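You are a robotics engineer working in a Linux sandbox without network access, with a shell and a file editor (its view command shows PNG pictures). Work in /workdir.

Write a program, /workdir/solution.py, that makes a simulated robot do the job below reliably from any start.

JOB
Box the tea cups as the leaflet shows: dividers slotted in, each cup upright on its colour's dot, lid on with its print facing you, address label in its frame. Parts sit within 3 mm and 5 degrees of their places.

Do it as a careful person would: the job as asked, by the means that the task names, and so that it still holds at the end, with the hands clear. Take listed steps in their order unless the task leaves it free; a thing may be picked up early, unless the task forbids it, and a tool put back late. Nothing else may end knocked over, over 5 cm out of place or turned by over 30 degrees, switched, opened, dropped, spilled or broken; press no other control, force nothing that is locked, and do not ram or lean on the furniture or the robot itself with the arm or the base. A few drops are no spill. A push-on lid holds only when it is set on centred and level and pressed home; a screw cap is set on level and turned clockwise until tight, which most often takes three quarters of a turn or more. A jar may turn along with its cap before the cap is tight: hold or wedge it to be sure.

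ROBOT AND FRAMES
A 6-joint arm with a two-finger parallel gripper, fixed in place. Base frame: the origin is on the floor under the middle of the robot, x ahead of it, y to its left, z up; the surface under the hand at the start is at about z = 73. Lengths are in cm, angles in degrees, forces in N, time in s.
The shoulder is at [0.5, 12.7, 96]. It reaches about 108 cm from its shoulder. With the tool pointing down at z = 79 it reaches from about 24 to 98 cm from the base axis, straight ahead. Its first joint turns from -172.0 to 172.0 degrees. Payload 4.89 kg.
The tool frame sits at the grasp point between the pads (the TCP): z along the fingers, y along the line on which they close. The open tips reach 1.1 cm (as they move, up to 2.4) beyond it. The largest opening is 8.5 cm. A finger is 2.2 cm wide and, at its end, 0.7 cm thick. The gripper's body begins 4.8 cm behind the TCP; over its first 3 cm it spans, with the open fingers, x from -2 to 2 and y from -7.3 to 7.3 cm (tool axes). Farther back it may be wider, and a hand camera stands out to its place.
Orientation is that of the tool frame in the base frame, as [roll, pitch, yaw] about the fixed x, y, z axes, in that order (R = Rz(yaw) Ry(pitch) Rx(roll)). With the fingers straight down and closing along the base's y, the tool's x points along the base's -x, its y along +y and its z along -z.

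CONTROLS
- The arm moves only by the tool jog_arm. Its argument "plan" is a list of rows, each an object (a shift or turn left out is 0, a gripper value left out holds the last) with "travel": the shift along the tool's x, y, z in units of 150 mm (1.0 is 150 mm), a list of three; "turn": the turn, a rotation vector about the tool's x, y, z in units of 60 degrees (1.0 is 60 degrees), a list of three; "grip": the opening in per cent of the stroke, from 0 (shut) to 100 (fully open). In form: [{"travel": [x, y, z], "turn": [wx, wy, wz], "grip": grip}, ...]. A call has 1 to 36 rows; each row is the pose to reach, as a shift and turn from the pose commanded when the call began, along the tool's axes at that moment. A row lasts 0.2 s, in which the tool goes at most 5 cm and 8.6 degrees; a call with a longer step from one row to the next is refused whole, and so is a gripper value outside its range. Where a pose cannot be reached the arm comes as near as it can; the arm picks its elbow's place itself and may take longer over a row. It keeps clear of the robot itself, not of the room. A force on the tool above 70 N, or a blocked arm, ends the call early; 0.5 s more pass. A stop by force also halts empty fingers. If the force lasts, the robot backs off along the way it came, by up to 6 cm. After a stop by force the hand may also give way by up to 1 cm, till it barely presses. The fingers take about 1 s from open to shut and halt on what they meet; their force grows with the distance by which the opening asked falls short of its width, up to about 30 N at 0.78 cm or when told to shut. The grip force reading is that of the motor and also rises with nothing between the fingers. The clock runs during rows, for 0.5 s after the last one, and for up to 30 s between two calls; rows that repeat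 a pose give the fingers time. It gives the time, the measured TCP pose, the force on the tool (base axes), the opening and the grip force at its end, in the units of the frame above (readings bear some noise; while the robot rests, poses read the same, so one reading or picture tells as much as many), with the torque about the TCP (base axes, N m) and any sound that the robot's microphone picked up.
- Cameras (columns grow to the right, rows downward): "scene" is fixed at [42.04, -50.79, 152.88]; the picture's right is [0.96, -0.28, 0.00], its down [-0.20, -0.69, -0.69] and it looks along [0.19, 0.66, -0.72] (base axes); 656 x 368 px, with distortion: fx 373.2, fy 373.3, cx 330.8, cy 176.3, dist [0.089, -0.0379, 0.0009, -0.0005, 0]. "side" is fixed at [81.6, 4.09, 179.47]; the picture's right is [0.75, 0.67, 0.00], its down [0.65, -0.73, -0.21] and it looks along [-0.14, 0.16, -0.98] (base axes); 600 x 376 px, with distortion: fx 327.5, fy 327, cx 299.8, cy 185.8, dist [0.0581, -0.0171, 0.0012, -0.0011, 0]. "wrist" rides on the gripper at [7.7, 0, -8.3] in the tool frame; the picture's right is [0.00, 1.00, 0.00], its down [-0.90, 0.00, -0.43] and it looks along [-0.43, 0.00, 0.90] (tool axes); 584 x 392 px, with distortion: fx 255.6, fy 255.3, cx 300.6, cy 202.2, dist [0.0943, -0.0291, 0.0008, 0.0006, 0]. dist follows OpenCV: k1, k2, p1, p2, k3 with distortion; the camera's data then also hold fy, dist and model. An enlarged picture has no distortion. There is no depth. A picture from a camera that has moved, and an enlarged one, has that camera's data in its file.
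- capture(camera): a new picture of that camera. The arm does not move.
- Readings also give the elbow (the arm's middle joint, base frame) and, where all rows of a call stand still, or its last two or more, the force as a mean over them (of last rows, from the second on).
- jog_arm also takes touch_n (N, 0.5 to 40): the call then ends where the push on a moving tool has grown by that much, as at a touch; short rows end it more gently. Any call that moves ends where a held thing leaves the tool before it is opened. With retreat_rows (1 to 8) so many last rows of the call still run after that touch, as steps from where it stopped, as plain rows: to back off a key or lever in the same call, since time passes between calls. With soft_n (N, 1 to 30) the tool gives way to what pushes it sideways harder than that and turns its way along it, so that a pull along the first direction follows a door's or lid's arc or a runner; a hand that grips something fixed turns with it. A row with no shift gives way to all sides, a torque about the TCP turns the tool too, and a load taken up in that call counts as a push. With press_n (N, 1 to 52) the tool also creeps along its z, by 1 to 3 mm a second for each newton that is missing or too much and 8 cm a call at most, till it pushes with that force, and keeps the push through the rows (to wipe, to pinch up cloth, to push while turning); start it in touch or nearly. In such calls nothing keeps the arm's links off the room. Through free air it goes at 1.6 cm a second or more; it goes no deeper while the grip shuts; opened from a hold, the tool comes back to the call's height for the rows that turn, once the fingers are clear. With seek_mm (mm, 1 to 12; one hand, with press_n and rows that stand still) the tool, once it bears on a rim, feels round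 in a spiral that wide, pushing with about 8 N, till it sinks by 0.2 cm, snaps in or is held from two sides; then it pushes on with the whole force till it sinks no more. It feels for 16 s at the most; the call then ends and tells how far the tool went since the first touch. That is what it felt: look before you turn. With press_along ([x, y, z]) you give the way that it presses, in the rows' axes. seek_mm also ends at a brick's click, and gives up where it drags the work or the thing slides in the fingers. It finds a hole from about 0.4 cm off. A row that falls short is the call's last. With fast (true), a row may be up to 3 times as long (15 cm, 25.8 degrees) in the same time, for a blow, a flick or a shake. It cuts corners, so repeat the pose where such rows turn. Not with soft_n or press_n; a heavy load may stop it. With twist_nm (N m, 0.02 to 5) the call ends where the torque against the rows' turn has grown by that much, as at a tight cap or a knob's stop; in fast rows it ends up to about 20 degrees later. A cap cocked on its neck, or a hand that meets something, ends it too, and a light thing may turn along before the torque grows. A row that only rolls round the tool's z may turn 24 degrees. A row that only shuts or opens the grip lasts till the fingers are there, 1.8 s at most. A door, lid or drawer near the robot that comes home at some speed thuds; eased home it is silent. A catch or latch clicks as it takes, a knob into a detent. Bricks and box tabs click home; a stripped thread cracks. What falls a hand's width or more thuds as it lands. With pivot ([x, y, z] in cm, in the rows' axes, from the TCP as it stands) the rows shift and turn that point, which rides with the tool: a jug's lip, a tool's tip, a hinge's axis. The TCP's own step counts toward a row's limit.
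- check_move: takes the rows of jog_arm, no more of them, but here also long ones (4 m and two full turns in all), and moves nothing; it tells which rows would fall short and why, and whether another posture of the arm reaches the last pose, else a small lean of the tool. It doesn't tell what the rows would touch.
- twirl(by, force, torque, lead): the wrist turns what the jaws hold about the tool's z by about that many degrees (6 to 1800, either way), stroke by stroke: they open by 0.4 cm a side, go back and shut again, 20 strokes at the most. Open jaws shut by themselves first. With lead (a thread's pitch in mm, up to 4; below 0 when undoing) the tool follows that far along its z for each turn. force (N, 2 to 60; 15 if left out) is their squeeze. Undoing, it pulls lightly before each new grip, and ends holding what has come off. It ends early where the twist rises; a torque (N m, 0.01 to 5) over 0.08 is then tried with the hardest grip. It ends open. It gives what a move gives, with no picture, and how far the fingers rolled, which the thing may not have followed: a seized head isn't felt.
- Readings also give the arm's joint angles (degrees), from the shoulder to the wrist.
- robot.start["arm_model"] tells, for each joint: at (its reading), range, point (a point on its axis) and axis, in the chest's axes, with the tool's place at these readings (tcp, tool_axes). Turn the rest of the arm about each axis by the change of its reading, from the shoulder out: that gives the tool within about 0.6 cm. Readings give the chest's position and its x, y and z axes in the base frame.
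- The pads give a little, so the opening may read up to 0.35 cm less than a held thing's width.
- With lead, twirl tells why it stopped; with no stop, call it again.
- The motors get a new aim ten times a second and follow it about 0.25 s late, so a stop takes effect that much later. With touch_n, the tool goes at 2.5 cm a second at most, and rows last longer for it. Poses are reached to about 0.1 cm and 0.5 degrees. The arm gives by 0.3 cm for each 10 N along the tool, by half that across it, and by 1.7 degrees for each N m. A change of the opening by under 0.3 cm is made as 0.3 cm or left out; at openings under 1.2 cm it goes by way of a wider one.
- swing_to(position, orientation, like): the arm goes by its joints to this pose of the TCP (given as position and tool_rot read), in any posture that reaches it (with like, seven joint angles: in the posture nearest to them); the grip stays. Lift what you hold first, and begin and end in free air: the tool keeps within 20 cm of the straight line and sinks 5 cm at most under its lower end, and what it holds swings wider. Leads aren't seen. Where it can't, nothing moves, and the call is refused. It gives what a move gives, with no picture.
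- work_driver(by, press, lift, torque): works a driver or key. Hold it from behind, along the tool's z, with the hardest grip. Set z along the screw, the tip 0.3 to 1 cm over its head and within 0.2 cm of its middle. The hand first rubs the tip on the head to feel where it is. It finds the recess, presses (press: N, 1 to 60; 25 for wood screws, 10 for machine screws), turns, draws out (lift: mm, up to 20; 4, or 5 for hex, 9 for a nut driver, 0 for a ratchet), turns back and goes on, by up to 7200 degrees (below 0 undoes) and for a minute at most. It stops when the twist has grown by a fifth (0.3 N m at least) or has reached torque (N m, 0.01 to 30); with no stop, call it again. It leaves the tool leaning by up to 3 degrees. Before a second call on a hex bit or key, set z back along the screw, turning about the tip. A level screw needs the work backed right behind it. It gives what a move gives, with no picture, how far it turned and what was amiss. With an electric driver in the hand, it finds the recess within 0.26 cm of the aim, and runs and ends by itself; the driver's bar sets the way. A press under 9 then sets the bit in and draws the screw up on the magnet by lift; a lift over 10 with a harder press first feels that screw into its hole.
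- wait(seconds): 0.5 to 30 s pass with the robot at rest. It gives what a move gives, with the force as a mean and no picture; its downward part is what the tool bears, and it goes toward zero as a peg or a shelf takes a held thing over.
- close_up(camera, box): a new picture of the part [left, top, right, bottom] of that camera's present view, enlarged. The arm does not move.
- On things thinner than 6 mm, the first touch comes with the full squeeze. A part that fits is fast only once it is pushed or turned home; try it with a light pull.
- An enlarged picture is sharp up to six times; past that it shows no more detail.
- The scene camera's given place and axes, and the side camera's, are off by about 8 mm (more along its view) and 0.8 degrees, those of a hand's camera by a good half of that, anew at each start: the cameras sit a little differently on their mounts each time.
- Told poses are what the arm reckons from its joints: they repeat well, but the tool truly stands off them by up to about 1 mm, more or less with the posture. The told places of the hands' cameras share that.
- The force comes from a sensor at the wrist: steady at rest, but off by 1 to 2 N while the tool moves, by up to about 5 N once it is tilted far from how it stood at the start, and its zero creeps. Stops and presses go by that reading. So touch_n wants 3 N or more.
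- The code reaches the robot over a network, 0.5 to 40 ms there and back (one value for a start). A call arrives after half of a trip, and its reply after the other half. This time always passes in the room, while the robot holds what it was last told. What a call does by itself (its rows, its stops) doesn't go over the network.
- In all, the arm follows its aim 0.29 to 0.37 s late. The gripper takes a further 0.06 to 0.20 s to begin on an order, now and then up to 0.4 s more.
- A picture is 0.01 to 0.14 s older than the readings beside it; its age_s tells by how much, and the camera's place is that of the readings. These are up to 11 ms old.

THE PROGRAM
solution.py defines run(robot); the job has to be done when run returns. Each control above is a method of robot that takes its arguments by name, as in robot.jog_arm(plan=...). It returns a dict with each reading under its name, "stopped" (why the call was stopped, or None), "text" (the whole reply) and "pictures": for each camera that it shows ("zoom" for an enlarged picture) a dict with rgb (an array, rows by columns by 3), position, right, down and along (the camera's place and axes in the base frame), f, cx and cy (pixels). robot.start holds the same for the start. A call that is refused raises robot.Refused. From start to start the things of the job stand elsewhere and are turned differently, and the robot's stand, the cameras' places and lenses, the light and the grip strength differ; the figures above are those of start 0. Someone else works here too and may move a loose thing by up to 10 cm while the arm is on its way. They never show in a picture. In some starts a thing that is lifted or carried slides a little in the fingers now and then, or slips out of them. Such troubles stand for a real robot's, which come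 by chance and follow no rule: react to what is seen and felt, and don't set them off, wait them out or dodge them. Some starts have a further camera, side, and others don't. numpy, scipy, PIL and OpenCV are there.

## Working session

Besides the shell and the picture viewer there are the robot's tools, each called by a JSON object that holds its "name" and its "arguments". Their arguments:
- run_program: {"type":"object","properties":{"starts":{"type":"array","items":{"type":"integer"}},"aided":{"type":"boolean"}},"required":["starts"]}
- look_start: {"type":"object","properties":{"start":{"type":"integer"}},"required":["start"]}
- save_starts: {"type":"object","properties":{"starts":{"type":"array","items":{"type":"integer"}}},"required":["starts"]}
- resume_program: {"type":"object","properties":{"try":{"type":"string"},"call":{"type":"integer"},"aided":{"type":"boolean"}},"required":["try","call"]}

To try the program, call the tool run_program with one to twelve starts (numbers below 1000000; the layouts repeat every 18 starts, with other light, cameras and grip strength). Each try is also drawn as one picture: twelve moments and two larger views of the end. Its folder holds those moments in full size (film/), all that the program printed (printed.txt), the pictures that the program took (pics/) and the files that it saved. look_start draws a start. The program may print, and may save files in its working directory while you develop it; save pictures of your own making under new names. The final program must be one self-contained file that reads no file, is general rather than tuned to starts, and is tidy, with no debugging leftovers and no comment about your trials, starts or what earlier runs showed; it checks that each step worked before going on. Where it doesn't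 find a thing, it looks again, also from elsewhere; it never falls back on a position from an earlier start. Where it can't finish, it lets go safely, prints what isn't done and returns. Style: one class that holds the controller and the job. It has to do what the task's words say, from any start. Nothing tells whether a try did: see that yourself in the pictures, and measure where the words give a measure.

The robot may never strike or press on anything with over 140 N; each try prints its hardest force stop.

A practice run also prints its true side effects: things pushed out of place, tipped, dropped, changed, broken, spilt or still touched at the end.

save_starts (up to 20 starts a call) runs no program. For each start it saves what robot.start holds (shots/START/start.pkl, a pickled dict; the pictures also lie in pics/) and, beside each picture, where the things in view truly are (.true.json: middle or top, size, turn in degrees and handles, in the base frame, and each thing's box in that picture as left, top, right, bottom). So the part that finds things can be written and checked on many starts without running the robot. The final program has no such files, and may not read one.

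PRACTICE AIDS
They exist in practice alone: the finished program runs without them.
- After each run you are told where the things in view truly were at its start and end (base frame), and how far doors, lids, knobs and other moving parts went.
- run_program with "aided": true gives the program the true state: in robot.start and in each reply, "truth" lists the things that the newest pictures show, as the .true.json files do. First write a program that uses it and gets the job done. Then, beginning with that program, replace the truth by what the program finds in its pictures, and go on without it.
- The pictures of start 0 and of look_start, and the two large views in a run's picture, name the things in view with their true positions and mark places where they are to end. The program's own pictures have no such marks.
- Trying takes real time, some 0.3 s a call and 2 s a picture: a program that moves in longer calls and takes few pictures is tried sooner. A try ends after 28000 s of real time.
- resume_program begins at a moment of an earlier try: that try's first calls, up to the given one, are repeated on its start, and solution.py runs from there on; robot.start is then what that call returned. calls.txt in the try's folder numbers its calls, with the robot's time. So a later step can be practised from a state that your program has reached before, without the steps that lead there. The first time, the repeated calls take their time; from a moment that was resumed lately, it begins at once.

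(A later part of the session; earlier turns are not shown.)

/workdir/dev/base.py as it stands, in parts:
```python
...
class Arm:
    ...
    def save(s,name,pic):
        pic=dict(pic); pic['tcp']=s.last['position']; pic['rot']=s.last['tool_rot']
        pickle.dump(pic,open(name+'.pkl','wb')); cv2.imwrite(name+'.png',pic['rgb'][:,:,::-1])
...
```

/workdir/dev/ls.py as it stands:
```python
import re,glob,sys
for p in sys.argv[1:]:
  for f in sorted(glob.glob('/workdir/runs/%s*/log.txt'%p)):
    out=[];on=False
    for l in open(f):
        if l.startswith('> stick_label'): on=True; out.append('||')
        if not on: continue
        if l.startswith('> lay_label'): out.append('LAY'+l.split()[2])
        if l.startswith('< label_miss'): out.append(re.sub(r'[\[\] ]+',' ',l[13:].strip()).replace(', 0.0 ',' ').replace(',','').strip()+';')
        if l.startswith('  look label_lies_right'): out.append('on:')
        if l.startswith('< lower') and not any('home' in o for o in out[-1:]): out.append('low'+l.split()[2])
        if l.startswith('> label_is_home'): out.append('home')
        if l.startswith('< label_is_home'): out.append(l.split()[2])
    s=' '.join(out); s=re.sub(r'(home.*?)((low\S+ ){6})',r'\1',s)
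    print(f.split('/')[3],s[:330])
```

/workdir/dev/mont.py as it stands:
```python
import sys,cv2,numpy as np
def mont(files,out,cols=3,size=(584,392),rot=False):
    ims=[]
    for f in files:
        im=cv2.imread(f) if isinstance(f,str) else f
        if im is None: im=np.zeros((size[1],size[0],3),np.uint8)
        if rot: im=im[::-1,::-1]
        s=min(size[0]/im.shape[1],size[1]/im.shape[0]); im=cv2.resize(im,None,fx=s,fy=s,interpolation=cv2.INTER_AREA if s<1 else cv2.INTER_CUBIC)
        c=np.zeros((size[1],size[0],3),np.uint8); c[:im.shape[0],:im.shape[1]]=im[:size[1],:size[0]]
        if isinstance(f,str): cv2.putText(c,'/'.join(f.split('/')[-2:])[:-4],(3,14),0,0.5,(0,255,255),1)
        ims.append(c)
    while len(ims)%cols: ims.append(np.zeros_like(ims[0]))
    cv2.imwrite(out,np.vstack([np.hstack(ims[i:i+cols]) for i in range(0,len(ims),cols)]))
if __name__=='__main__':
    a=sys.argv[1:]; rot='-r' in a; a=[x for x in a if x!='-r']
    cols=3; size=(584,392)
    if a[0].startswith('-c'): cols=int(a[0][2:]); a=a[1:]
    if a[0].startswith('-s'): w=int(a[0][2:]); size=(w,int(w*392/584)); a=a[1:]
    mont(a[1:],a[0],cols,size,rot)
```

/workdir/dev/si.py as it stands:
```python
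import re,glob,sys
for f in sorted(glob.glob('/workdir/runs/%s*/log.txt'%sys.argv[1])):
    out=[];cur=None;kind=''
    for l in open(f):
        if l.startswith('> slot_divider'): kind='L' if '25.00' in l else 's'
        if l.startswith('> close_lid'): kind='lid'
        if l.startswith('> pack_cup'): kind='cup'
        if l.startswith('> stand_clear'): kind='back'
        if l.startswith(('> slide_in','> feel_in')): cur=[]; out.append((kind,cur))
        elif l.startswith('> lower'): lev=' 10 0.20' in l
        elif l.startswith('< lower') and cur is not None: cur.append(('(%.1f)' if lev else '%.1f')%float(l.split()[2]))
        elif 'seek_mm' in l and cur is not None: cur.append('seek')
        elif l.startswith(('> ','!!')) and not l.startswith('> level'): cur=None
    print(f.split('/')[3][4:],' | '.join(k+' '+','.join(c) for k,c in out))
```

{"name": "run_program", "arguments": {"starts": [86,87,88,89,90,91,92,93,94,95,96,97]}}

```text
start 86: the program ran to its end; ended at 855 s after 386 calls; force stops 0; side effects: none; picture: runs/073_start86/film.png
truly, at the start (base frame, cm): long divider middle [65.0, 28.0, 75.5], turned -90.0 degrees; short divider middle [77.5, -2.0, 75.5], turned -90.0 degrees; short divider middle [82.0, -2.0, 75.5], turned -90.0 degrees; short divider middle [86.5, -2.0, 75.5], turned -90.0 degrees; short divider middle [91.0, -2.0, 75.5], turned -90.0 degrees; blue tea cup middle [82.8, 59.7, 76.1], turned 71.0 degrees; green tea cup middle [92.9, 51.8, 76.1], turned 72.0 degrees; yellow tea cup middle [60.2, 58.3, 76.1], turned 29.0 degrees; red tea cup middle [69.8, 42.7, 76.1], turned -111.0 degrees; white tea cup middle [59.7, 48.8, 76.1], turned 95.0 degrees; yellow tea cup middle [85.9, 43.7, 76.1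], turned -96.0 degrees; red tea cup middle [57.4, 33.3, 76.1], turned -64.0 degrees; white tea cup middle [69.7, 53.1, 76.1], turned 10.0 degrees; blue tea cup middle [81.5, 50.3, 76.1], turned 78.0 degrees; green tea cup middle [77.2, 39.4, 76.1], turned 17.0 degrees; gift box lid middle [63.2, -5.1, 77.8], turned -88.0 degrees
truly, at the end (base frame, cm): long divider middle [82.5, 22.1, 76.2], turned -90.0 degrees; short divider middle [82.5, 29.5, 76.2], turned 0.0 degrees; short divider middle [82.5, 24.6, 76.2], turned 0.0 degrees; short divider middle [82.5, 14.7, 76.2], turned 0.0 degrees; short divider middle [82.5, 19.7, 76.2], turned 0.0 degrees; blue tea cup middle [80.1, 32.0, 77.3], turned 71.0 degrees; green tea cup middle [80.1, 27.0, 77.3], turned 72.0 degrees; yellow tea cup middle [85.0, 31.9, 77.3], turned 28.0 degrees; red tea cup middle [80.1, 17.2, 77.3], turned -111.0 degrees; white tea cup middle [84.9, 22.1, 77.3], turned 96.0 degrees; yellow tea cup middle [80.0, 22.1, 77.3], turned -96.0 degrees; red tea cup middle [85.0, 27.0, 77.3], turned -64.0 degrees; white tea cup middle [80.1, 12.3, 77.3], turned 10.0 degrees; blue tea cup middle [85.0, 17.2, 77.3], turned 78.0 degrees; green tea cup middle [85.0, 12.3, 77.3], turned 43.0 degrees; gift box lid middle [82.5, 22.2, 79.0], turned -90.0 degrees
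Done: the cups are boxed, the lid is on and the label is in its frame.

start 87: the program ran to its end; ended at 850 s after 401 calls; force stops 0; side effects: none; picture: runs/073_start87/film.png
truly, at the start (base frame, cm): long divider middle [65.0, 23.0, 75.5], turned -90.0 degrees; short divider middle [77.5, -7.0, 75.5], turned -90.0 degrees; short divider middle [82.0, -7.0, 75.5], turned -90.0 degrees; short divider middle [86.5, -7.0, 75.5], turned -90.0 degrees; short divider middle [91.0, -7.0, 75.5], turned -90.0 degrees; blue tea cup middle [70.2, 29.6, 76.1], turned -113.0 degrees; green tea cup middle [71.9, 14.8, 76.1], turned 52.0 degrees; yellow tea cup middle [101.7, 45.3, 76.1], turned -54.0 degrees; red tea cup middle [63.3, 53.0, 76.1], turned 28.0 degrees; white tea cup middle [77.7, 36.7, 76.1], turned 147.0 degrees; yellow tea cup middle [94.8, 48.5, 76.1], turned 105.0 degrees; red tea cup middle [88.2, 44.0, 76.1], turned 175.0 degrees; white tea cup middle [59.3, 36.0, 76.1], turned 154.0 degrees; blue tea cup middle [76.9, 46.0, 76.1], turned -98.0 degrees; green tea cup middle [57.6, 29.0, 76.1], turned 110.0 degrees; gift box lid middle [65.2, -6.9, 77.8], turned -95.0 degrees
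truly, at the end (base frame, cm): long divider middle [82.5, 17.0, 76.2], turned -90.0 degrees; short divider middle [82.5, 24.4, 76.2], turned 0.0 degrees; short divider middle [82.6, 14.6, 76.2], turned 0.0 degrees; short divider middle [82.6, 9.7, 76.2], turned 0.0 degrees; short divider middle [82.5, 19.5, 76.2], turned 0.0 degrees; blue tea cup middle [85.0, 12.1, 77.3], turned -114.0 degrees; green tea cup middle [80.1, 22.0, 77.3], turned 27.0 degrees; yellow tea cup middle [80.0, 17.1, 77.3], turned -56.0 degrees; red tea cup middle [84.9, 22.0, 77.3], turned 27.0 degrees; white tea cup middle [80.0, 7.3, 77.3], turned 137.0 degrees; yellow tea cup middle [84.9, 26.8, 77.3], turned 166.0 degrees; red tea cup middle [80.1, 12.1, 77.3], turned -155.0 degrees; white tea cup middle [85.0, 17.1, 77.3], turned 155.0 degrees; blue tea cup middle [80.1, 26.9, 77.3], turned -98.0 degrees; green tea cup middle [84.9, 7.0, 77.3], turned 110.0 degrees; gift box lid middle [82.6, 17.1, 79.0], turned -90.0 degrees
!! take_cup #203 a white cup is not where it was seen
!! not home cup_is_home #207
Done: the cups are boxed, the lid is on and the label is in its frame.

start 88: the program ran to its end; ended at 1012 s after 468 calls; force stops 0; side effects: none; picture: runs/073_start88/film.png
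truly, at the start (base frame, cm): long divider middle [55.0, 18.0, 75.5], turned -90.0 degrees; short divider middle [67.5, -12.0, 75.5], turned -90.0 degrees; short divider middle [72.0, -12.0, 75.5], turned -90.0 degrees; short divider middle [76.5, -12.0, 75.5], turned -90.0 degrees; short divider middle [81.0, -12.0, 75.5], turned -90.0 degrees; blue tea cup middle [64.7, 34.8, 76.1], turned -91.0 degrees; green tea cup middle [59.9, 5.3, 76.1], turned -115.0 degrees; yellow tea cup middle [49.7, 21.6, 76.1], turned -68.0 degrees; red tea cup middle [52.1, 44.9, 76.1], turned -6.0 degrees; white tea cup middle [75.4, 33.4, 76.1], turned 39.0 degrees; yellow tea cup middle [62.5, 12.4, 76.1], turned -80.0 degrees; red tea cup middle [59.8, 44.2, 76.1], turned 36.0 degrees; white tea cup middle [68.4, 47.1, 76.1], turned -57.0 degrees; blue tea cup middle [86.0, 43.2, 76.1], turned 22.0 degrees; green tea cup middle [54.5, 34.9, 76.1], turned -70.0 degrees; gift box lid middle [54.0, -16.0, 77.8], turned -96.0 degrees
truly, at the end (base frame, cm): long divider middle [72.5, 12.1, 76.2], turned -90.0 degrees; short divider middle [72.5, 19.5, 76.2], turned 0.0 degrees; short divider middle [72.5, 4.7, 76.2], turned 0.0 degrees; short divider middle [72.5, 14.5, 76.2], turned 0.0 degrees; short divider middle [72.5, 9.7, 76.2], turned 0.0 degrees; blue tea cup middle [74.9, 7.3, 77.3], turned -91.0 degrees; green tea cup middle [74.9, 2.3, 77.3], turned -115.0 degrees; yellow tea cup middle [75.0, 21.9, 77.3], turned -68.0 degrees; red tea cup middle [74.9, 17.0, 77.3], turned -6.0 degrees; white tea cup middle [74.9, 12.1, 77.3], turned 39.0 degrees; yellow tea cup middle [70.0, 12.2, 77.3], turned -115.0 degrees; red tea cup middle [70.0, 7.2, 77.3], turned 36.0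 degrees; white tea cup middle [70.0, 2.4, 77.3], turned -57.0 degrees; blue tea cup middle [70.0, 22.0, 77.3], turned 23.0 degrees; green tea cup middle [70.0, 17.0, 77.3], turned -70.0 degrees; gift box lid middle [72.5, 12.1, 79.0], turned -90.0 degrees
!! slot_divider #92 a divider slipped out of the fingers
!! not home divider_is_home #95
!! close_lid #289 the lid was not found
!! not home lid_is_home #292
Done: the cups are boxed, the lid is on and the label is in its frame.

start 89: the program ran to its end; ended at 795 s after 361 calls; force stops 0; side effects: none; picture: runs/073_start89/film.png
truly, at the start (base frame, cm): long divider middle [65.0, 18.0, 75.5], turned -90.0 degrees; short divider middle [77.5, -12.0, 75.5], turned -90.0 degrees; short divider middle [82.0, -12.0, 75.5], turned -90.0 degrees; short divider middle [86.5, -12.0, 75.5], turned -90.0 degrees; short divider middle [91.0, -12.0, 75.5], turned -90.0 degrees; blue tea cup middle [65.8, 40.7, 76.1], turned 31.0 degrees; green tea cup middle [63.3, 51.4, 76.1], turned 47.0 degrees; yellow tea cup middle [73.1, 46.3, 76.1], turned -59.0 degrees; red tea cup middle [59.4, 30.9, 76.1], turned -175.0 degrees; white tea cup middle [59.8, 9.3, 76.1], turned -35.0 degrees; yellow tea cup middle [71.8, 16.4, 76.1], turned 156.0 degrees; red tea cup middle [80.3, 33.9, 76.1], turned -4.0 degrees; white tea cup middle [71.8, 33.5, 76.1], turned 132.0 degrees; blue tea cup middle [85.0, 42.2, 76.1], turned -60.0 degrees; green tea cup middle [91.7, 31.4, 76.1], turned -25.0 degrees; gift box lid middle [63.8, -11.8, 77.8], turned -96.0 degrees
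truly, at the end (base frame, cm): long divider middle [82.6, 12.1, 76.2], turned -90.0 degrees; short divider middle [82.6, 19.4, 76.2], turned 0.0 degrees; short divider middle [82.6, 14.5, 76.2], turned 0.0 degrees; short divider middle [82.6, 4.7, 76.2], turned 0.0 degrees; short divider middle [82.5, 9.6, 76.2], turned 0.0 degrees; blue tea cup middle [85.0, 7.2, 77.3], turned 31.0 degrees; green tea cup middle [85.0, 2.2, 77.3], turned 47.0 degrees; yellow tea cup middle [80.1, 12.1, 77.3], turned -59.0 degrees; red tea cup middle [85.0, 16.9, 77.3], turned -175.0 degrees; white tea cup middle [84.9, 12.1, 77.3], turned -36.0 degrees; yellow tea cup middle [84.9, 21.9, 77.3], turned 152.0 degrees; red tea cup middle [80.1, 7.1, 77.3], turned -5.0 degrees; white tea cup middle [80.2, 2.3, 77.3], turned 132.0 degrees; blue tea cup middle [80.1, 21.9, 77.3], turned -60.0 degrees; green tea cup middle [80.1, 16.9, 77.3], turned -25.0 degrees; gift box lid middle [82.5, 12.1, 79.0], turned -90.0 degrees
!! take_cup #179 a yellow cup is not where it was seen
!! not home cup_is_home #183
Done: the cups are boxed, the lid is on and the label is in its frame.

start 90: the program ran to its end; ended at 776 s after 368 calls; force stops 0; side effects: none; picture: runs/073_start90/film.png
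truly, at the start (base frame, cm): long divider middle [55.0, 18.0, 75.5], turned -90.0 degrees; short divider middle [67.5, -12.0, 75.5], turned -90.0 degrees; short divider middle [72.0, -12.0, 75.5], turned -90.0 degrees; short divider middle [76.5, -12.0, 75.5], turned -90.0 degrees; short divider middle [81.0, -12.0, 75.5], turned -90.0 degrees; blue tea cup middle [61.6, 8.8, 76.1], turned 16.0 degrees; green tea cup middle [62.6, 32.4, 76.1], turned -168.0 degrees; yellow tea cup middle [60.2, 24.6, 76.1], turned 45.0 degrees; red tea cup middle [54.4, 36.4, 76.1], turned -79.0 degrees; white tea cup middle [67.7, 50.1, 76.1], turned 64.0 degrees; yellow tea cup middle [71.0, 30.6, 76.1], turned 104.0 degrees; red tea cup middle [48.1, 27.6, 76.1], turned -131.0 degrees; white tea cup middle [88.9, 45.8, 76.1], turned -142.0 degrees; blue tea cup middle [59.2, 45.9, 76.1], turned 154.0 degrees; green tea cup middle [80.9, 34.0, 76.1], turned -167.0 degrees; gift box lid middle [55.2, -13.0, 77.8], turned -84.0 degrees
truly, at the end (base frame, cm): long divider middle [72.5, 12.0, 76.2], turned -90.0 degrees; short divider middle [72.5, 14.5, 76.2], turned 0.0 degrees; short divider middle [72.5, 4.7, 76.2], turned 0.0 degrees; short divider middle [72.5, 19.3, 76.2], turned 0.0 degrees; short divider middle [72.6, 9.5, 76.2], turned 0.0 degrees; blue tea cup middle [75.0, 7.2, 77.3], turned -4.0 degrees; green tea cup middle [74.9, 2.2, 77.3], turned -168.0 degrees; yellow tea cup middle [74.9, 21.9, 77.3], turned 45.0 degrees; red tea cup middle [70.0, 7.1, 77.3], turned -78.0 degrees; white tea cup middle [74.9, 12.0, 77.3], turned 63.0 degrees; yellow tea cup middle [70.0, 12.0, 77.3], turned 119.0 degrees; red tea cup middle [75.0, 16.9, 77.3], turned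 -131.0 degrees; white tea cup middle [70.1, 2.2, 77.3], turned -142.0 degrees; blue tea cup middle [70.0, 21.8, 77.3], turned 155.0 degrees; green tea cup middle [70.1, 16.9, 77.3], turned -167.0 degrees; gift box lid middle [72.6, 11.9, 79.0], turned -90.0 degrees
!! take_cup #219 a red cup is not where it was seen
!! not home cup_is_home #223
Done: the cups are boxed, the lid is on and the label is in its frame.

start 91: the program ran to its end; ended at 867 s after 402 calls; force stops 0; side effects: none; picture: runs/073_start91/film.png
truly, at the start (base frame, cm): long divider middle [65.0, 33.0, 75.5], turned -90.0 degrees; short divider middle [77.5, 3.0, 75.5], turned -90.0 degrees; short divider middle [82.0, 3.0, 75.5], turned -90.0 degrees; short divider middle [86.5, 3.0, 75.5], turned -90.0 degrees; short divider middle [91.0, 3.0, 75.5], turned -90.0 degrees; blue tea cup middle [59.8, 47.8, 76.1], turned 136.0 degrees; green tea cup middle [70.5, 43.3, 76.1], turned -87.0 degrees; yellow tea cup middle [81.2, 53.4, 76.1], turned -91.0 degrees; red tea cup middle [60.2, 25.9, 76.1], turned 36.0 degrees; white tea cup middle [71.4, 31.1, 76.1], turned 123.0 degrees; yellow tea cup middle [86.9, 60.9, 76.1], turned -111.0 degrees; red tea cup middle [74.5, 50.5, 76.1], turned -94.0 degrees; white tea cup middle [59.8, 59.2, 76.1], turned -3.0 degrees; blue tea cup middle [87.5, 50.5, 76.1], turned 92.0 degrees; green tea cup middle [79.7, 60.1, 76.1], turned -164.0 degrees; gift box lid middle [65.4, 1.2, 77.8], turned -87.0 degrees
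truly, at the end (base frame, cm): long divider middle [82.5, 27.1, 76.2], turned -90.0 degrees; short divider middle [82.5, 34.4, 76.2], turned 180.0 degrees; short divider middle [82.5, 24.6, 76.2], turned 180.0 degrees; short divider middle [82.5, 19.7, 76.2], turned -180.0 degrees; short divider middle [82.4, 29.5, 76.2], turned -180.0 degrees; blue tea cup middle [84.9, 22.2, 77.3], turned 136.0 degrees; green tea cup middle [85.0, 17.3, 77.3], turned -87.0 degrees; yellow tea cup middle [85.0, 36.8, 77.3], turned -91.0 degrees; red tea cup middle [85.0, 32.0, 77.3], turned 37.0 degrees; white tea cup middle [84.9, 27.0, 77.3], turned 108.0 degrees; yellow tea cup middle [80.1, 27.0, 77.3], turned -112.0 degrees; red tea cup middle [80.1, 22.1, 77.3], turned -93.0 degrees; white tea cup middle [80.1, 17.2, 77.3], turned -4.0 degrees; blue tea cup middle [80.1, 36.8, 77.3], turned 92.0 degrees; green tea cup middle [80.1, 31.9, 77.3], turned -164.0 degrees; gift box lid middle [82.6, 27.1, 79.0], turned -90.0 degrees
!! take_cup #222 a red cup is not where it was seen
!! not home cup_is_home #226
Done: the cups are boxed, the lid is on and the label is in its frame.

start 92: the program ran to its end; ended at 728 s after 332 calls; force stops 0; side effects: none; picture: runs/073_start92/film.png
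truly, at the start (base frame, cm): long divider middle [55.0, -22.0, 75.5], turned -90.0 degrees; short divider middle [67.5, -52.0, 75.5], turned -90.0 degrees; short divider middle [72.0, -52.0, 75.5], turned -90.0 degrees; short divider middle [76.5, -52.0, 75.5], turned -90.0 degrees; short divider middle [81.0, -52.0, 75.5], turned -90.0 degrees; blue tea cup middle [50.1, -8.4, 76.1], turned -44.0 degrees; green tea cup middle [50.2, -18.2, 76.1], turned -105.0 degrees; yellow tea cup middle [53.7, 6.2, 76.1], turned 135.0 degrees; red tea cup middle [62.6, -23.2, 76.1], turned -176.0 degrees; white tea cup middle [77.3, 0.5, 76.1], turned -9.0 degrees; yellow tea cup middle [80.1, -9.7, 76.1], turned -166.0 degrees; red tea cup middle [66.3, 6.7, 76.1], turned 167.0 degrees; white tea cup middle [90.2, 1.2, 76.1], turned -26.0 degrees; blue tea cup middle [73.0, -6.6, 76.1], turned -89.0 degrees; green tea cup middle [61.2, -30.7, 76.1], turned -73.0 degrees; gift box lid middle [57.1, -56.4, 77.8], turned -97.0 degrees
truly, at the end (base frame, cm): long divider middle [72.5, -28.0, 76.2], turned -90.0 degrees; short divider middle [72.5, -35.3, 76.2], turned 0.0 degrees; short divider middle [72.4, -25.5, 76.2], turned 0.0 degrees; short divider middle [72.5, -30.4, 76.2], turned 0.0 degrees; short divider middle [72.4, -20.6, 76.2], turned 0.0 degrees; blue tea cup middle [75.0, -32.9, 77.3], turned -44.0 degrees; green tea cup middle [74.9, -37.7, 77.3], turned -105.0 degrees; yellow tea cup middle [74.9, -18.1, 77.3], turned 135.0 degrees; red tea cup middle [70.0, -32.9, 77.3], turned 154.0 degrees; white tea cup middle [74.8, -27.9, 77.3], turned -9.0 degrees; yellow tea cup middle [70.1, -28.0, 77.3], turned -151.0 degrees; red tea cup middle [74.9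, -23.1, 77.3], turned 167.0 degrees; white tea cup middle [70.1, -37.8, 77.3], turned -26.0 degrees; blue tea cup middle [69.9, -18.2, 77.3], turned -89.0 degrees; green tea cup middle [70.0, -23.1, 77.3], turned -82.0 degrees; gift box lid middle [72.6, -27.9, 79.0], turned -90.0 degrees
Done: the cups are boxed, the lid is on and the label is in its frame.

start 93: the program ran to its end; ended at 787 s after 361 calls; force stops 0; side effects: none; picture: runs/073_start93/film.png
truly, at the start (base frame, cm): long divider middle [60.0, 18.0, 75.5], turned -90.0 degrees; short divider middle [72.5, -12.0, 75.5], turned -90.0 degrees; short divider middle [77.0, -12.0, 75.5], turned -90.0 degrees; short divider middle [81.5, -12.0, 75.5], turned -90.0 degrees; short divider middle [86.0, -12.0, 75.5], turned -90.0 degrees; blue tea cup middle [94.0, 44.0, 76.1], turned -80.0 degrees; green tea cup middle [65.4, 25.7, 76.1], turned 25.0 degrees; yellow tea cup middle [77.5, 48.0, 76.1], turned -178.0 degrees; red tea cup middle [68.2, 40.3, 76.1], turned 116.0 degrees; white tea cup middle [76.5, 31.2, 76.1], turned 130.0 degrees; yellow tea cup middle [67.7, 32.8, 76.1], turned -14.0 degrees; red tea cup middle [55.0, 32.8, 76.1], turned -106.0 degrees; white tea cup middle [60.7, 47.3, 76.1], turned -159.0 degrees; blue tea cup middle [66.9, 18.0, 76.1], turned 75.0 degrees; green tea cup middle [57.6, 39.5, 76.1], turned -15.0 degrees; gift box lid middle [61.6, -16.3, 77.8], turned -90.0 degrees
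truly, at the end (base frame, cm): long divider middle [77.4, 12.0, 76.2], turned -90.0 degrees; short divider middle [77.4, 14.5, 76.2], turned 0.0 degrees; short divider middle [77.5, 4.7, 76.2], turned 0.0 degrees; short divider middle [77.4, 9.6, 76.2], turned 0.0 degrees; short divider middle [77.4, 19.4, 76.2], turned 0.0 degrees; blue tea cup middle [75.0, 21.8, 77.3], turned -80.0 degrees; green tea cup middle [79.8, 2.1, 77.3], turned 26.0 degrees; yellow tea cup middle [75.0, 12.1, 77.3], turned -179.0 degrees; red tea cup middle [74.9, 7.2, 77.3], turned 116.0 degrees; white tea cup middle [74.9, 2.3, 77.3], turned 131.0 degrees; yellow tea cup middle [80.0, 21.9, 77.3], turned -13.0 degrees; red tea cup middle [79.9, 16.9, 77.3], turned -106.0 degrees; white tea cup middle [80.0, 12.1, 77.3], turned -159.0 degrees; blue tea cup middle [79.9, 7.2, 77.3], turned 50.0 degrees; green tea cup middle [75.0, 16.9, 77.3], turned -14.0 degrees; gift box lid middle [77.4, 12.1, 79.0], turned -90.0 degrees
Done: the cups are boxed, the lid is on and the label is in its frame.

start 94: the program ran to its end; ended at 759 s after 354 calls; force stops 0; side effects: none; picture: runs/073_start94/film.png
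truly, at the start (base frame, cm): long divider middle [65.0, 23.0, 75.5], turned -90.0 degrees; short divider middle [77.5, -7.0, 75.5], turned -90.0 degrees; short divider middle [82.0, -7.0, 75.5], turned -90.0 degrees; short divider middle [86.5, -7.0, 75.5], turned -90.0 degrees; short divider middle [91.0, -7.0, 75.5], turned -90.0 degrees; blue tea cup middle [56.6, 40.1, 76.1], turned -115.0 degrees; green tea cup middle [56.5, 31.5, 76.1], turned -55.0 degrees; yellow tea cup middle [66.0, 53.4, 76.1], turned -13.0 degrees; red tea cup middle [58.9, 20.1, 76.1], turned -171.0 degrees; white tea cup middle [84.4, 49.0, 76.1], turned 82.0 degrees; yellow tea cup middle [96.8, 39.9, 76.1], turned 89.0 degrees; red tea cup middle [70.6, 44.5, 76.1], turned 44.0 degrees; white tea cup middle [71.3, 25.1, 76.1], turned -164.0 degrees; blue tea cup middle [77.7, 37.6, 76.1], turned 83.0 degrees; green tea cup middle [63.9, 47.3, 76.1], turned -87.0 degrees; gift box lid middle [65.8, -12.0, 77.8], turned 104.0 degrees
truly, at the end (base frame, cm): long divider middle [82.5, 17.0, 76.2], turned -90.0 degrees; short divider middle [82.6, 24.4, 76.2], turned 0.0 degrees; short divider middle [82.5, 14.6, 76.2], turned 0.0 degrees; short divider middle [82.5, 9.7, 76.2], turned 0.0 degrees; short divider middle [82.5, 19.4, 76.2], turned 0.0 degrees; blue tea cup middle [85.0, 12.0, 77.3], turned -115.0 degrees; green tea cup middle [85.0, 7.1, 77.3], turned -55.0 degrees; yellow tea cup middle [85.0, 26.8, 77.3], turned -16.0 degrees; red tea cup middle [84.9, 21.9, 77.3], turned -171.0 degrees; white tea cup middle [80.0, 7.1, 77.3], turned 81.0 degrees; yellow tea cup middle [80.1, 16.9, 77.3], turned 89.0 degrees; red tea cup middle [80.0, 12.0, 77.3], turned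 44.0 degrees; white tea cup middle [84.9, 16.9, 77.3], turned -179.0 degrees; blue tea cup middle [80.0, 26.7, 77.3], turned 83.0 degrees; green tea cup middle [80.0, 21.8, 77.3], turned -87.0 degrees; gift box lid middle [82.5, 17.0, 79.0], turned -90.0 degrees
Done: the cups are boxed, the lid is on and the label is in its frame.

start 95: the program ran to its end; ended at 875 s after 420 calls; force stops 0; side effects: none; picture: runs/073_start95/film.png
truly, at the start (base frame, cm): long divider middle [50.0, 33.0, 75.5], turned -90.0 degrees; short divider middle [62.5, 3.0, 75.5], turned -90.0 degrees; short divider middle [67.0, 3.0, 75.5], turned -90.0 degrees; short divider middle [71.5, 3.0, 75.5], turned -90.0 degrees; short divider middle [76.0, 3.0, 75.5], turned -90.0 degrees; blue tea cup middle [44.8, 23.6, 76.1], turned 101.0 degrees; green tea cup middle [44.7, 45.2, 76.1], turned -65.0 degrees; yellow tea cup middle [41.8, 32.2, 76.1], turned 103.0 degrees; red tea cup middle [62.5, 55.1, 76.1], turned -151.0 degrees; white tea cup middle [71.0, 46.6, 76.1], turned 59.0 degrees; yellow tea cup middle [55.9, 24.5, 76.1], turned -129.0 degrees; red tea cup middle [59.5, 64.0, 76.1], turned -18.0 degrees; white tea cup middle [56.5, 39.0, 76.1], turned -47.0 degrees; blue tea cup middle [90.7, 52.6, 76.1], turned -51.0 degrees; green tea cup middle [54.7, 49.3, 76.1], turned -17.0 degrees; gift box lid middle [48.9, 0.7, 77.8], turned -91.0 degrees
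truly, at the end (base frame, cm): long divider middle [67.5, 27.1, 76.2], turned -90.0 degrees; short divider middle [67.4, 19.8, 76.2], turned -180.0 degrees; short divider middle [67.5, 29.6, 76.2], turned -180.0 degrees; short divider middle [67.5, 24.6, 76.2], turned 180.0 degrees; short divider middle [67.4, 34.4, 76.2], turned -180.0 degrees; blue tea cup middle [69.9, 22.2, 77.3], turned 101.0 degrees; green tea cup middle [69.9, 17.3, 77.3], turned -65.0 degrees; yellow tea cup middle [69.9, 36.9, 77.3], turned 103.0 degrees; red tea cup middle [70.0, 32.0, 77.3], turned -151.0 degrees; white tea cup middle [65.2, 17.3, 77.3], turned 59.0 degrees; yellow tea cup middle [65.0, 27.1, 77.3], turned -134.0 degrees; red tea cup middle [65.0, 22.2, 77.3], turned -15.0 degrees; white tea cup middle [69.9, 27.1, 77.3], turned -67.0 degrees; blue tea cup middle [65.0, 36.9, 77.3], turned -55.0 degrees; green tea cup middle [65.0, 31.9, 77.3], turned 16.0 degrees; gift box lid middle [67.5, 27.0, 79.0], turned -90.0 degrees
!! put_cup #254 a green cup slipped out of the fingers
!! not home cup_is_home #258
Done: the cups are boxed, the lid is on and the label is in its frame.

start 96: the program ran to its end; ended at 751 s after 338 calls; force stops 0; side effects: none; picture: runs/073_start96/film.png
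truly, at the start (base frame, cm): long divider middle [50.0, 18.0, 75.5], turned -90.0 degrees; short divider middle [62.5, -12.0, 75.5], turned -90.0 degrees; short divider middle [67.0, -12.0, 75.5], turned -90.0 degrees; short divider middle [71.5, -12.0, 75.5], turned -90.0 degrees; short divider middle [76.0, -12.0, 75.5], turned -90.0 degrees; blue tea cup middle [88.8, 37.1, 76.1], turned 34.0 degrees; green tea cup middle [79.5, 34.0, 76.1], turned 60.0 degrees; yellow tea cup middle [57.2, 29.2, 76.1], turned -167.0 degrees; red tea cup middle [67.9, 31.6, 76.1], turned 149.0 degrees; white tea cup middle [53.4, 37.4, 76.1], turned 140.0 degrees; yellow tea cup middle [81.3, 42.7, 76.1], turned 86.0 degrees; red tea cup middle [56.8, 10.6, 76.1], turned 171.0 degrees; white tea cup middle [70.9, 40.0, 76.1], turned 54.0 degrees; blue tea cup middle [63.0, 40.2, 76.1], turned 91.0 degrees; green tea cup middle [74.5, 48.2, 76.1], turned -154.0 degrees; gift box lid middle [52.2, -14.2, 77.8], turned -85.0 degrees
truly, at the end (base frame, cm): long divider middle [67.5, 12.0, 76.2], turned -90.0 degrees; short divider middle [67.5, 4.7, 76.2], turned 0.0 degrees; short divider middle [67.5, 9.6, 76.2], turned 0.0 degrees; short divider middle [67.5, 19.3, 76.2], turned 0.0 degrees; short divider middle [67.5, 14.4, 76.2], turned 0.0 degrees; blue tea cup middle [65.0, 21.8, 77.3], turned 33.0 degrees; green tea cup middle [69.9, 2.1, 77.3], turned 61.0 degrees; yellow tea cup middle [70.0, 21.8, 77.3], turned -167.0 degrees; red tea cup middle [65.0, 7.0, 77.3], turned 149.0 degrees; white tea cup middle [69.9, 11.9, 77.3], turned 140.0 degrees; yellow tea cup middle [65.0, 11.9, 77.3], turned 86.0 degrees; red tea cup middle [69.9, 16.9, 77.3], turned 145.0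 degrees; white tea cup middle [65.0, 2.1, 77.3], turned 54.0 degrees; blue tea cup middle [70.0, 7.1, 77.3], turned 92.0 degrees; green tea cup middle [65.1, 16.9, 77.3], turned -154.0 degrees; gift box lid middle [67.6, 12.0, 79.0], turned -90.0 degrees
Done: the cups are boxed, the lid is on and the label is in its frame.

start 97: the program ran to its end; ended at 867 s after 399 calls; force stops 0; side effects: none; picture: runs/073_start97/film.png
truly, at the start (base frame, cm): long divider middle [55.0, 28.0, 75.5], turned -90.0 degrees; short divider middle [67.5, -2.0, 75.5], turned -90.0 degrees; short divider middle [72.0, -2.0, 75.5], turned -90.0 degrees; short divider middle [76.5, -2.0, 75.5], turned -90.0 degrees; short divider middle [81.0, -2.0, 75.5], turned -90.0 degrees; blue tea cup middle [82.2, 56.8, 76.1], turned 22.0 degrees; green tea cup middle [60.6, 35.5, 76.1], turned 102.0 degrees; yellow tea cup middle [61.7, 43.3, 76.1], turned 162.0 degrees; red tea cup middle [55.0, 55.6, 76.1], turned 135.0 degrees; white tea cup middle [69.4, 42.0, 76.1], turned -147.0 degrees; yellow tea cup middle [76.9, 42.0, 76.1], turned 113.0 degrees; red tea cup middle [63.7, 52.0, 76.1], turned -65.0 degrees; white tea cup middle [72.9, 50.2, 76.1], turned 74.0 degrees; blue tea cup middle [73.7, 57.9, 76.1], turned -132.0 degrees; green tea cup middle [60.8, 24.9, 76.1], turned 120.0 degrees; gift box lid middle [56.9, -4.0, 77.8], turned 87.0 degrees
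truly, at the end (base frame, cm): long divider middle [72.5, 22.0, 76.2], turned -90.0 degrees; short divider middle [72.6, 14.6, 76.2], turned 0.0 degrees; short divider middle [72.5, 29.3, 76.2], turned 0.0 degrees; short divider middle [72.5, 24.5, 76.2], turned 0.0 degrees; short divider middle [72.6, 19.5, 76.2], turned 0.0 degrees; blue tea cup middle [70.0, 31.9, 77.3], turned 23.0 degrees; green tea cup middle [70.0, 26.9, 77.3], turned 102.0 degrees; yellow tea cup middle [74.9, 31.8, 77.3], turned 162.0 degrees; red tea cup middle [75.0, 27.0, 77.3], turned 135.0 degrees; white tea cup middle [74.9, 22.0, 77.3], turned -148.0 degrees; yellow tea cup middle [70.1, 22.0, 77.3], turned 113.0 degrees; red tea cup middle [70.1, 17.1, 77.3], turned -65.0 degrees; white tea cup middle [70.0, 12.3, 77.3], turned 73.0 degrees; blue tea cup middle [75.0, 17.0, 77.3], turned -154.0 degrees; green tea cup middle [74.9, 12.2, 77.3], turned 120.0 degrees; gift box lid middle [72.6, 22.0, 79.0], turned -90.0 degrees
!! take_cup #156 a blue cup is not where it was seen
!! not home cup_is_home #160
Done: the cups are boxed, the lid is on and the label is in its frame.
```

```bash
cd /workdir; python3 dev/ls.py 073 | sed 's/LAY{place=[^ ]*/L/g'; python3 dev/si.py 073; ls runs/073_start88/film; sed -n '/> close_lid/,/> stand_clear/p' runs/073_start88/log.txt | cut -c1-200 | head -14; grep -B1 -A1 'axes=R' runs/073_start88/log.txt | grep '   < ' | grep axes | cut -c1-150; grep 'fit_lid' runs/073_start88/log.txt | cut -c1-150
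```

```text
073_start86 || L -0.0 -0.1 -0.28; low0.83 low2.19 0.01 -0.2 0.74; L 0.11 -0.04 -0.65; low0.94 low2.18 0.21 -0.2 0.87; L 0.15 -0.05 -0.58; 0.03 0.03 -0.26; low0.77 low2.22 0.1 -0.05 0.23; home on: 0.08 -0.04 0.33; on: 0.08 -0.04 0.29; True
073_start87 || L 0.03 -0.08 -0.97; low0.66 low2.34 0.05 -0.18 0.23; L 0.14 -0.2 0.09; 0.06 0.0 -0.84; low0.83 low2.15 0.04 -0.08 -0.08; home on: 0.02 -0.04 -0.28; on: 0.02 -0.04 -0.31; True
073_start88 || L -0.12 -0.0 0.31; low0.70 low2.31 L 0.16 0.21 -2.25; -0.03 -0.08 1.83; 0.12 0.19 -1.56; -0.01 -0.14 1.70; 0.07 -0.04 0.21; low0.76 low2.12 L 0.12 -0.03 0.04; low0.87 low2.25 L 0.55 0.05 -2.29; 0.02 -0.03 -0.28; low0.46 low2.11 L -0.07 -0.19 1.45; 0
073_start89 || L -0.24 -0.01 0.41; 0.15 0.17 -0.93; 0.02 0.06 -0.41; low0.69 low2.41 -0.04 -0.1 0.86; home on: -0.04 -0.07 0.65; on: -0.05 -0.07 0.64; True
073_start90 || L 0.03 0.02 -1.17; low0.76 low2.28 -0.03 -0.06 -0.28; home on: -0.04 -0.04 -0.14; on: -0.05 -0.04 -0.15; True
073_start91 || L -0.02 -0.01 0.06; low0.79 low2.26 0.04 -0.05 -0.09; home on: 0.02 -0.05 0.00; on: 0.02 -0.04 -0.01; True
073_start92 || L -0.11 -0.15 -0.85; 0.11 -0.06 0.29; low0.76 low2.43 0.08 -0.05 0.42; home on: 0.08 -0.04 0.43; on: 0.07 -0.04 0.31; True
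073_start93 || L -0.18 0.04 0.06; 0.09 0.04 -0.09; low0.94 low2.36 0.7 0.0 0.15; L 0.14 0.19 -1.05; 0.09 -0.07 0.60; low0.73 low2.34 0.13 -0.12 0.87; home on: 0.1 -0.09 0.76; on: 0.1 -0.09 0.71; True
073_start94 || L 0.0 0.13 -1.10; low0.65 low2.32 0.01 0.03 0.26; home on: 0.02 0.05 0.21; on: 0.01 0.05 0.21; True
073_start95 || L -0.04 -0.03 -0.90; low0.63 low2.48 0.33 -0.06 0.31; L 0.17 -0.16 0.31; 0.11 0.05 -1.97; 0.01 -0.1 1.08; low0.67 low2.27 -0.03 -0.11 1.30; home on: -0.04 -0.09 1.20; on: -0.04 -0.09 1.25; True
073_start96 || L -0.2 -0.0 -0.03; 0.1 0.07 -1.12; low0.87 low2.35 0.08 -0.0 0.20; home on: 0.08 0.03 -0.03; on: 0.08 0.02 0.01; True
073_start97 || L -0.1 -0.17 -0.14; -0.04 -0.12 0.06; low0.81 low2.38 -0.49 -0.16 0.21; L 0.13 -0.18 0.54; 0.09 -0.02 -0.84; low0.83 low2.26 0.01 -0.09 -0.37; home on: -0.02 -0.05 -0.48; on: -0.02 -0.06 -0.63; True
start86 L 0.1 | s 4.0,4.0,0.1 | s 0.0 | s -0.0 | s 0.1 | lid 0.4,1.5
start87 L 0.0 | s 0.0 | s 0.1 | s 0.0 | s 0.0 | lid 0.4,1.5
start88 L 0.0 | s 0.0 | s 0.1 | s 0.1 | s 0.0 | lid 0.4,1.5
start89 L -0.0 | s 1.7 | s 0.1 | s -0.0 | s 0.0 | lid 0.4,1.5
start90 L 0.1 | s 0.0 | s 0.1 | s 0.1 | s 0.1 | lid 0.5,1.4
start91 L 0.0 | s 0.1 | s 0.0 | s 0.1 | s 3.8,2.2 | lid 0.5,1.4
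start92 L 0.1 | s 0.0 | s 0.0 | s 0.0 | s 0.0 | lid 0.4,1.5
start93 L 0.0 | s 0.1 | s 0.0 | s -0.0 | s 0.0 | lid 4.5,seek,0.4,1.5
start94 L 0.0 | s 0.5 | s 1.8 | s 0.1 | s 3.7,0.0 | lid 0.4,1.4
start95 L 0.1 | s -0.0 | s 3.9,3.8,4.0,0.0 | s 4.0,0.1 | s 0.1 | lid 4.4,seek,0.4,1.5
start96 L 0.0 | s 1.8 | s 0.0 | s 0.1 | s 0.1 | lid 4.4,seek,0.3,1.5
start97 L 0.1 | s 0.0 | s 3.9,4.4,(0.6),4.1,0.2 | s 0.1 | s 0.0 | lid 0.5,1.5
00_0s.png
01_37s.png
02_81s.png
03_119s.png
04_184s.png
05_230s.png
06_336s.png
07_420s.png
08_587s.png
09_811s.png
10_902s.png
11_1012s.png
> close_lid #283
> measure_lid [53.95, -16.02, 79.88] #283
    #284 t 621.2 15  [57.14, -16.02, 95.99] [179.9, -11.9, 179.9] F [-0.2, 0.5, 0.1] M [-0.09, -0.01, 0.01] o 8.47 0.1 
  look measure_lid #285
    #286 t 626.6 7  [56.54, -30.39, 88.53] [-179.8, -17.7, 179.8] F [-0.4, 0.3, 0.5] M [-0.06, -0.09, 0.0] o 8.47 0.0 
  look measure_lid #287
    #288 t 628.6 7  [56.63, -18.34, 88.53] [179.9, -17.8, 179.9] F [-0.4, -0.4, 0.7] M [0.02, -0.08, -0.02] o 8.47 0.1 
  look measure_lid #289
  = fit_lid None
!! close_lid the lid was not found
> stand_clear #289
> close_lid #308
> measure_lid [53.2, -7.02, 79.88] #308
    #309 t 675.4 10  [56.51, -6.99, 96.05] [-180.0, -11.8, 179.9] F [0.0, 0.3, -0.1] M [-0.05, -0.03, 0.01] o 8.47 0.0 
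   < {place=[53.95, -16.02, 79.88] yaw=264.00 score=1.78 axes=R[0.0, 0.0, -96.0]}
   < {place=[53.95, -16.02, 79.88] yaw=264.00 score=1.77 axes=R[0.0, 0.0, -96.0]}
   < {place=[53.2, -7.02, 79.88] yaw=264.00 score=1.70 axes=R[0.0, 0.0, -96.0]}
  = fit_lid None
  = fit_lid {place=[53.05, -6.94, 79.91] axes=R[1.0, -0.0, -96.0] yaw=-95.79}
  = fit_lid {place=[53.05, -6.95, 79.99] axes=R[0.0, -0.0, -96.0] yaw=-95.87}
  = fit_lid {place=[72.4, 11.95, 89.28] axes=R[-0.0, 1.0, -90.0] yaw=-90.04}
  = fit_lid {place=[72.4, 11.96, 81.13] axes=R[1.0, -0.0, -90.0] yaw=-89.97}
```

```bash
cd /workdir; cat > dev/ends.py <<'E'
import sys,glob
from PIL import Image,ImageDraw
ims=[]
for d in sorted(glob.glob('/workdir/runs/%s*'%sys.argv[1])):
    im=Image.open(d+'/film.png').convert('RGB'); w,h=im.size
    t=im.crop((660,590,1260,h)).resize((400,273),Image.LANCZOS); ImageDraw.Draw(t).text((4,4),d.split('/')[-1],fill=(0,255,255)); ims.append(t)
m=Image.new('RGB',(1600,273*((len(ims)+3)//4)))
for i,t in enumerate(ims): m.paste(t,(400*(i%4),273*(i//4)))
m.save('/workdir/v/ends_%s.png'%sys.argv[1])
E
python3 dev/ends.py 073
```

```text
(no output)
```

View /workdir/v/ends_073.png

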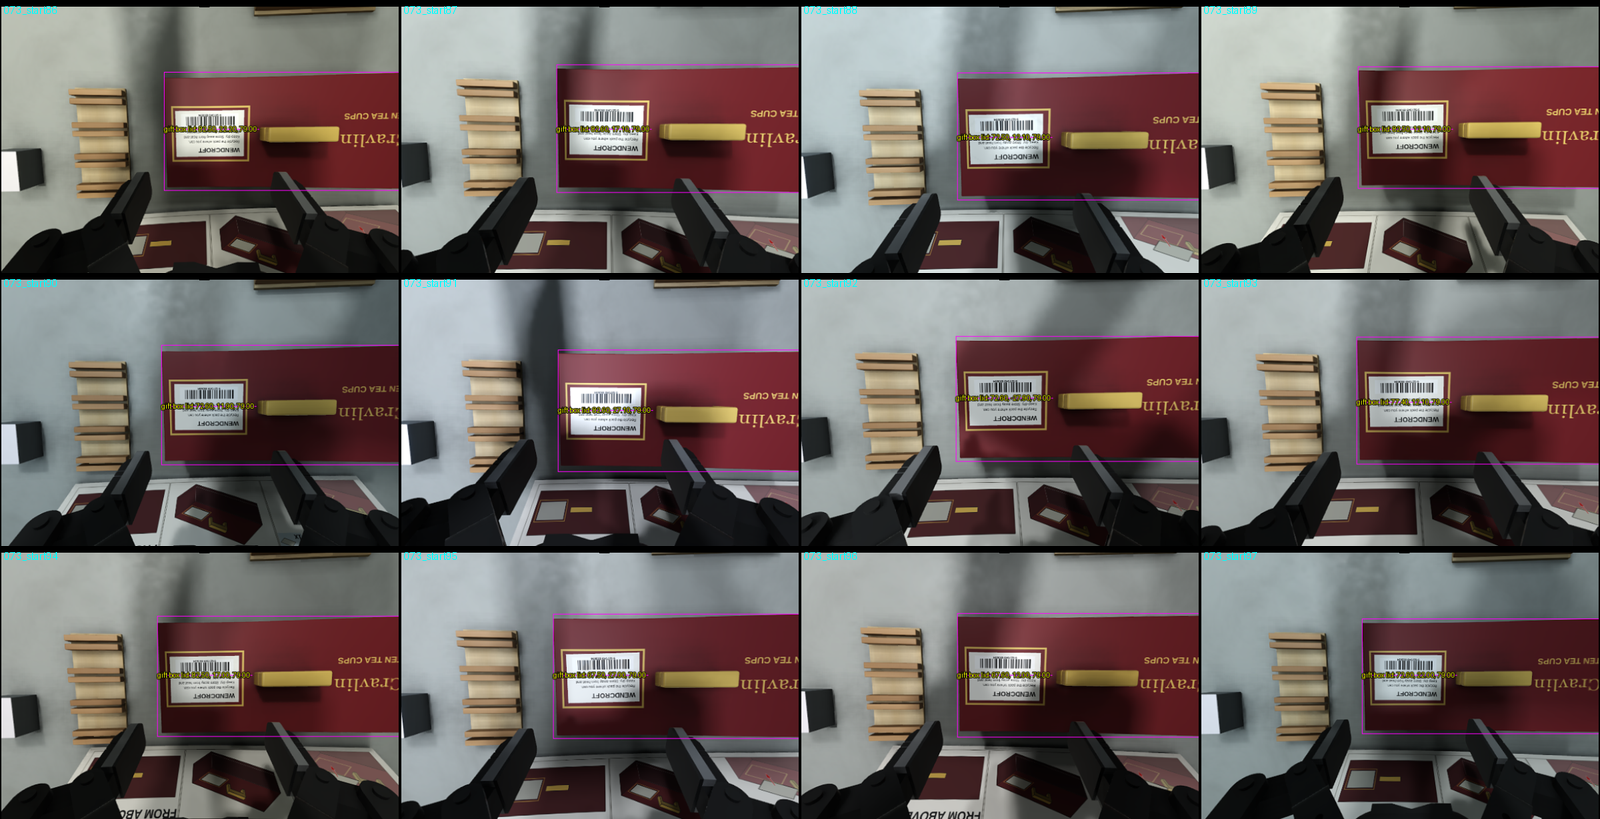

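```bash
cd /workdir; sed -n '/> stick_label/,$p' runs/073_start88/log.txt | grep -v '^    #\|> label_miss\|lower' | cut -c1-140 | grep -A3 'look laid' | grep -v '^--' | awk '{printf "%s | ", $0} /look laid/{print ""}' | sed 's/  */ /g; s/{place=//g' | cut -c1-250 | head -30; cat dev/pk.py
```

```text
 look laid_label_miss #353 | 
 = fit_level [72.41, 3.63, 81.08] yaw=-89.70 share=1.00} | = fit_label [72.41, 3.63, 81.08] yaw=-89.70 share=1.00} | = fit_level [72.42, 3.51, 81.08] yaw=-90.00 share=1.00} | look laid_label_miss #358 | 
 = fit_level [72.44, 3.56, 81.08] yaw=-90.04 share=0.00} | = fit_label None | = fit_level [72.48, 3.66, 81.08] yaw=-89.95 share=1.00} | look laid_label_miss #363 | 
 = fit_level [72.58, 3.41, 81.08] yaw=-92.33 share=1.00} | = fit_label [72.58, 3.41, 81.08] yaw=-92.33 share=1.00} | = fit_level [72.37, 3.57, 81.08] yaw=-90.08 share=1.00} | look laid_label_miss #366 | 
 = fit_level [72.3, 3.64, 81.08] yaw=-88.24 share=1.00} | = fit_label [72.3, 3.64, 81.08] yaw=-88.24 share=1.00} | = fit_level [72.38, 3.61, 81.08] yaw=-90.07 share=1.00} | look laid_label_miss #369 | 
 = fit_level [72.53, 3.48, 81.08] yaw=-91.68 share=1.00} | = fit_label [72.53, 3.48, 81.08] yaw=-91.68 share=1.00} | = fit_level [72.34, 3.6, 81.08] yaw=-90.12 share=1.00} | look laid_label_miss #372 | 
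 = fit_level [72.19, 3.65, 81.08] yaw=-88.46 share=1.00} | = fit_label [72.19, 3.65, 81.08] yaw=-88.46 share=1.00} | = fit_level [72.33, 3.64, 81.08] yaw=-90.16 share=1.00} | look laid_label_miss #375 | 
 = fit_level [72.34, 3.52, 81.08] yaw=-89.86 share=1.00} | = fit_label [72.34, 3.52, 81.08] yaw=-89.86 share=1.00} | = fit_level [72.38, 3.59, 81.08] yaw=-90.07 share=0.97} | look laid_label_miss #380 | 
 = fit_level [72.44, 3.56, 81.08] yaw=-90.04 share=0.00} | = fit_label None | = fit_level [72.43, 3.68, 81.08] yaw=-90.12 share=0.97} | look laid_label_miss #385 | 
 = fit_level [72.4, 3.39, 81.08] yaw=-89.91 share=1.00} | = fit_label [72.4, 3.39, 81.08] yaw=-89.91 share=1.00} | = fit_level [72.43, 3.51, 81.08] yaw=-89.95 share=1.00} | look laid_label_miss #390 | 
 = fit_level [72.44, 3.56, 81.08] yaw=-90.04 share=0.00} | = fit_label None | = fit_level [72.45, 3.67, 81.08] yaw=-90.01 share=0.90} | look laid_label_miss #395 | 
 = fit_level [72.44, 3.14, 81.08] yaw=-92.78 share=1.00} | = fit_label [72.44, 3.14, 81.08] yaw=-92.78 share=1.00} | = fit_level [72.4, 3.7, 81.08] yaw=-90.49 share=1.00} | look laid_label_miss #398 | 
 = fit_level [72.4, 3.69, 81.08] yaw=-90.27 share=1.00} | = fit_label [72.4, 3.69, 81.08] yaw=-90.27 share=1.00} | = fit_level [72.44, 3.71, 81.08] yaw=-89.99 share=0.97} | look laid_label_miss #403 | 
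 = fit_level [72.44, 3.56, 81.08] yaw=-90.04 share=0.00} | = fit_label None | = fit_level [72.51, 3.7, 81.08] yaw=-90.02 share=1.00} | look laid_label_miss #408 | 
 = fit_level [72.32, 3.79, 81.08] yaw=-88.76 share=1.00} | = fit_label [72.32, 3.79, 81.08] yaw=-88.76 share=1.00} | = fit_level [72.51, 3.72, 81.08] yaw=-90.22 share=1.00} | look laid_label_miss #411 | 
 = fit_level [72.68, 3.63, 81.08] yaw=-92.35 share=1.00} | = fit_label [72.68, 3.63, 81.08] yaw=-92.35 share=1.00} | = fit_level [72.5, 3.68, 81.08] yaw=-90.01 share=0.97} | look laid_label_miss #414 | 
 = fit_level [72.3, 3.81, 81.08] yaw=-87.82 share=1.00} | = fit_label [72.3, 3.81, 81.08] yaw=-87.82 share=1.00} | = fit_level [72.48, 3.69, 81.08] yaw=-90.14 share=1.00} | look laid_label_miss #417 | 
 = fit_level [72.74, 3.56, 81.08] yaw=-91.98 share=1.00} | = fit_label [72.74, 3.56, 81.08] yaw=-91.98 share=1.00} | = fit_level [72.58, 3.67, 81.08] yaw=-90.01 share=1.00} | look laid_label_miss #420 | 
 = fit_level [72.34, 3.74, 81.08] yaw=-87.72 share=1.00} | = fit_label [72.34, 3.74, 81.08] yaw=-87.72 share=1.00} | = fit_level [72.53, 3.74, 81.08] yaw=-90.15 share=1.00} | look laid_label_miss #423 | 
 = fit_level [72.57, 3.75, 81.08] yaw=-89.51 share=1.00} | = fit_label [72.57, 3.75, 81.08] yaw=-89.51 share=1.00} | = fit_level [72.55, 3.74, 81.08] yaw=-90.01 share=0.97} | look laid_label_miss #428 | 
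 = fit_level [72.44, 3.56, 81.08] yaw=-90.04 share=0.00} | = fit_label None | = fit_level [72.45, 3.69, 81.08] yaw=-90.05 share=0.97} | look laid_label_miss #433 | 
 = fit_level [72.58, 3.67, 81.08] yaw=-91.34 share=1.00} | = fit_label [72.58, 3.67, 81.08] yaw=-91.34 share=1.00} | = fit_level [72.39, 3.69, 81.08] yaw=-90.10 share=0.97} | look laid_label_miss #436 | 
 = fit_level [72.28, 3.78, 81.08] yaw=-88.64 share=1.00} | = fit_label [72.28, 3.78, 81.08] yaw=-88.64 share=1.00} | = fit_level [72.43, 3.71, 81.08] yaw=-90.01 share=1.00} | look laid_label_miss #439 | 
 = fit_level [72.41, 3.71, 81.08] yaw=-89.10 share=1.00} | = fit_label [72.41, 3.71, 81.08] yaw=-89.10 share=1.00} | = fit_level [72.4, 3.71, 81.08] yaw=-89.93 share=0.97} | 
import sys,pickle,cv2,numpy as np
sys.path.insert(0,'/workdir/dev')
from mont import mont
a=sys.argv[1:]; cols=3; size=(584,392)
if a[0].startswith('-c'): cols=int(a[0][2:]); a=a[1:]
if a[0].startswith('-s'): w=int(a[0][2:]); size=(w,int(w*392/584)); a=a[1:]
ims=[]
for f in a[1:]:
    v=pickle.load(open(f,'rb')); im=np.ascontiguousarray(np.clip(v.rgb,0,255).astype(np.uint8)[...,::-1])
    cv2.putText(im,f.split('/')[-1][:-4],(3,14),0,0.5,(0,255,255),1); ims.append(im)
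mont(ims,a[0],cols,size)
```

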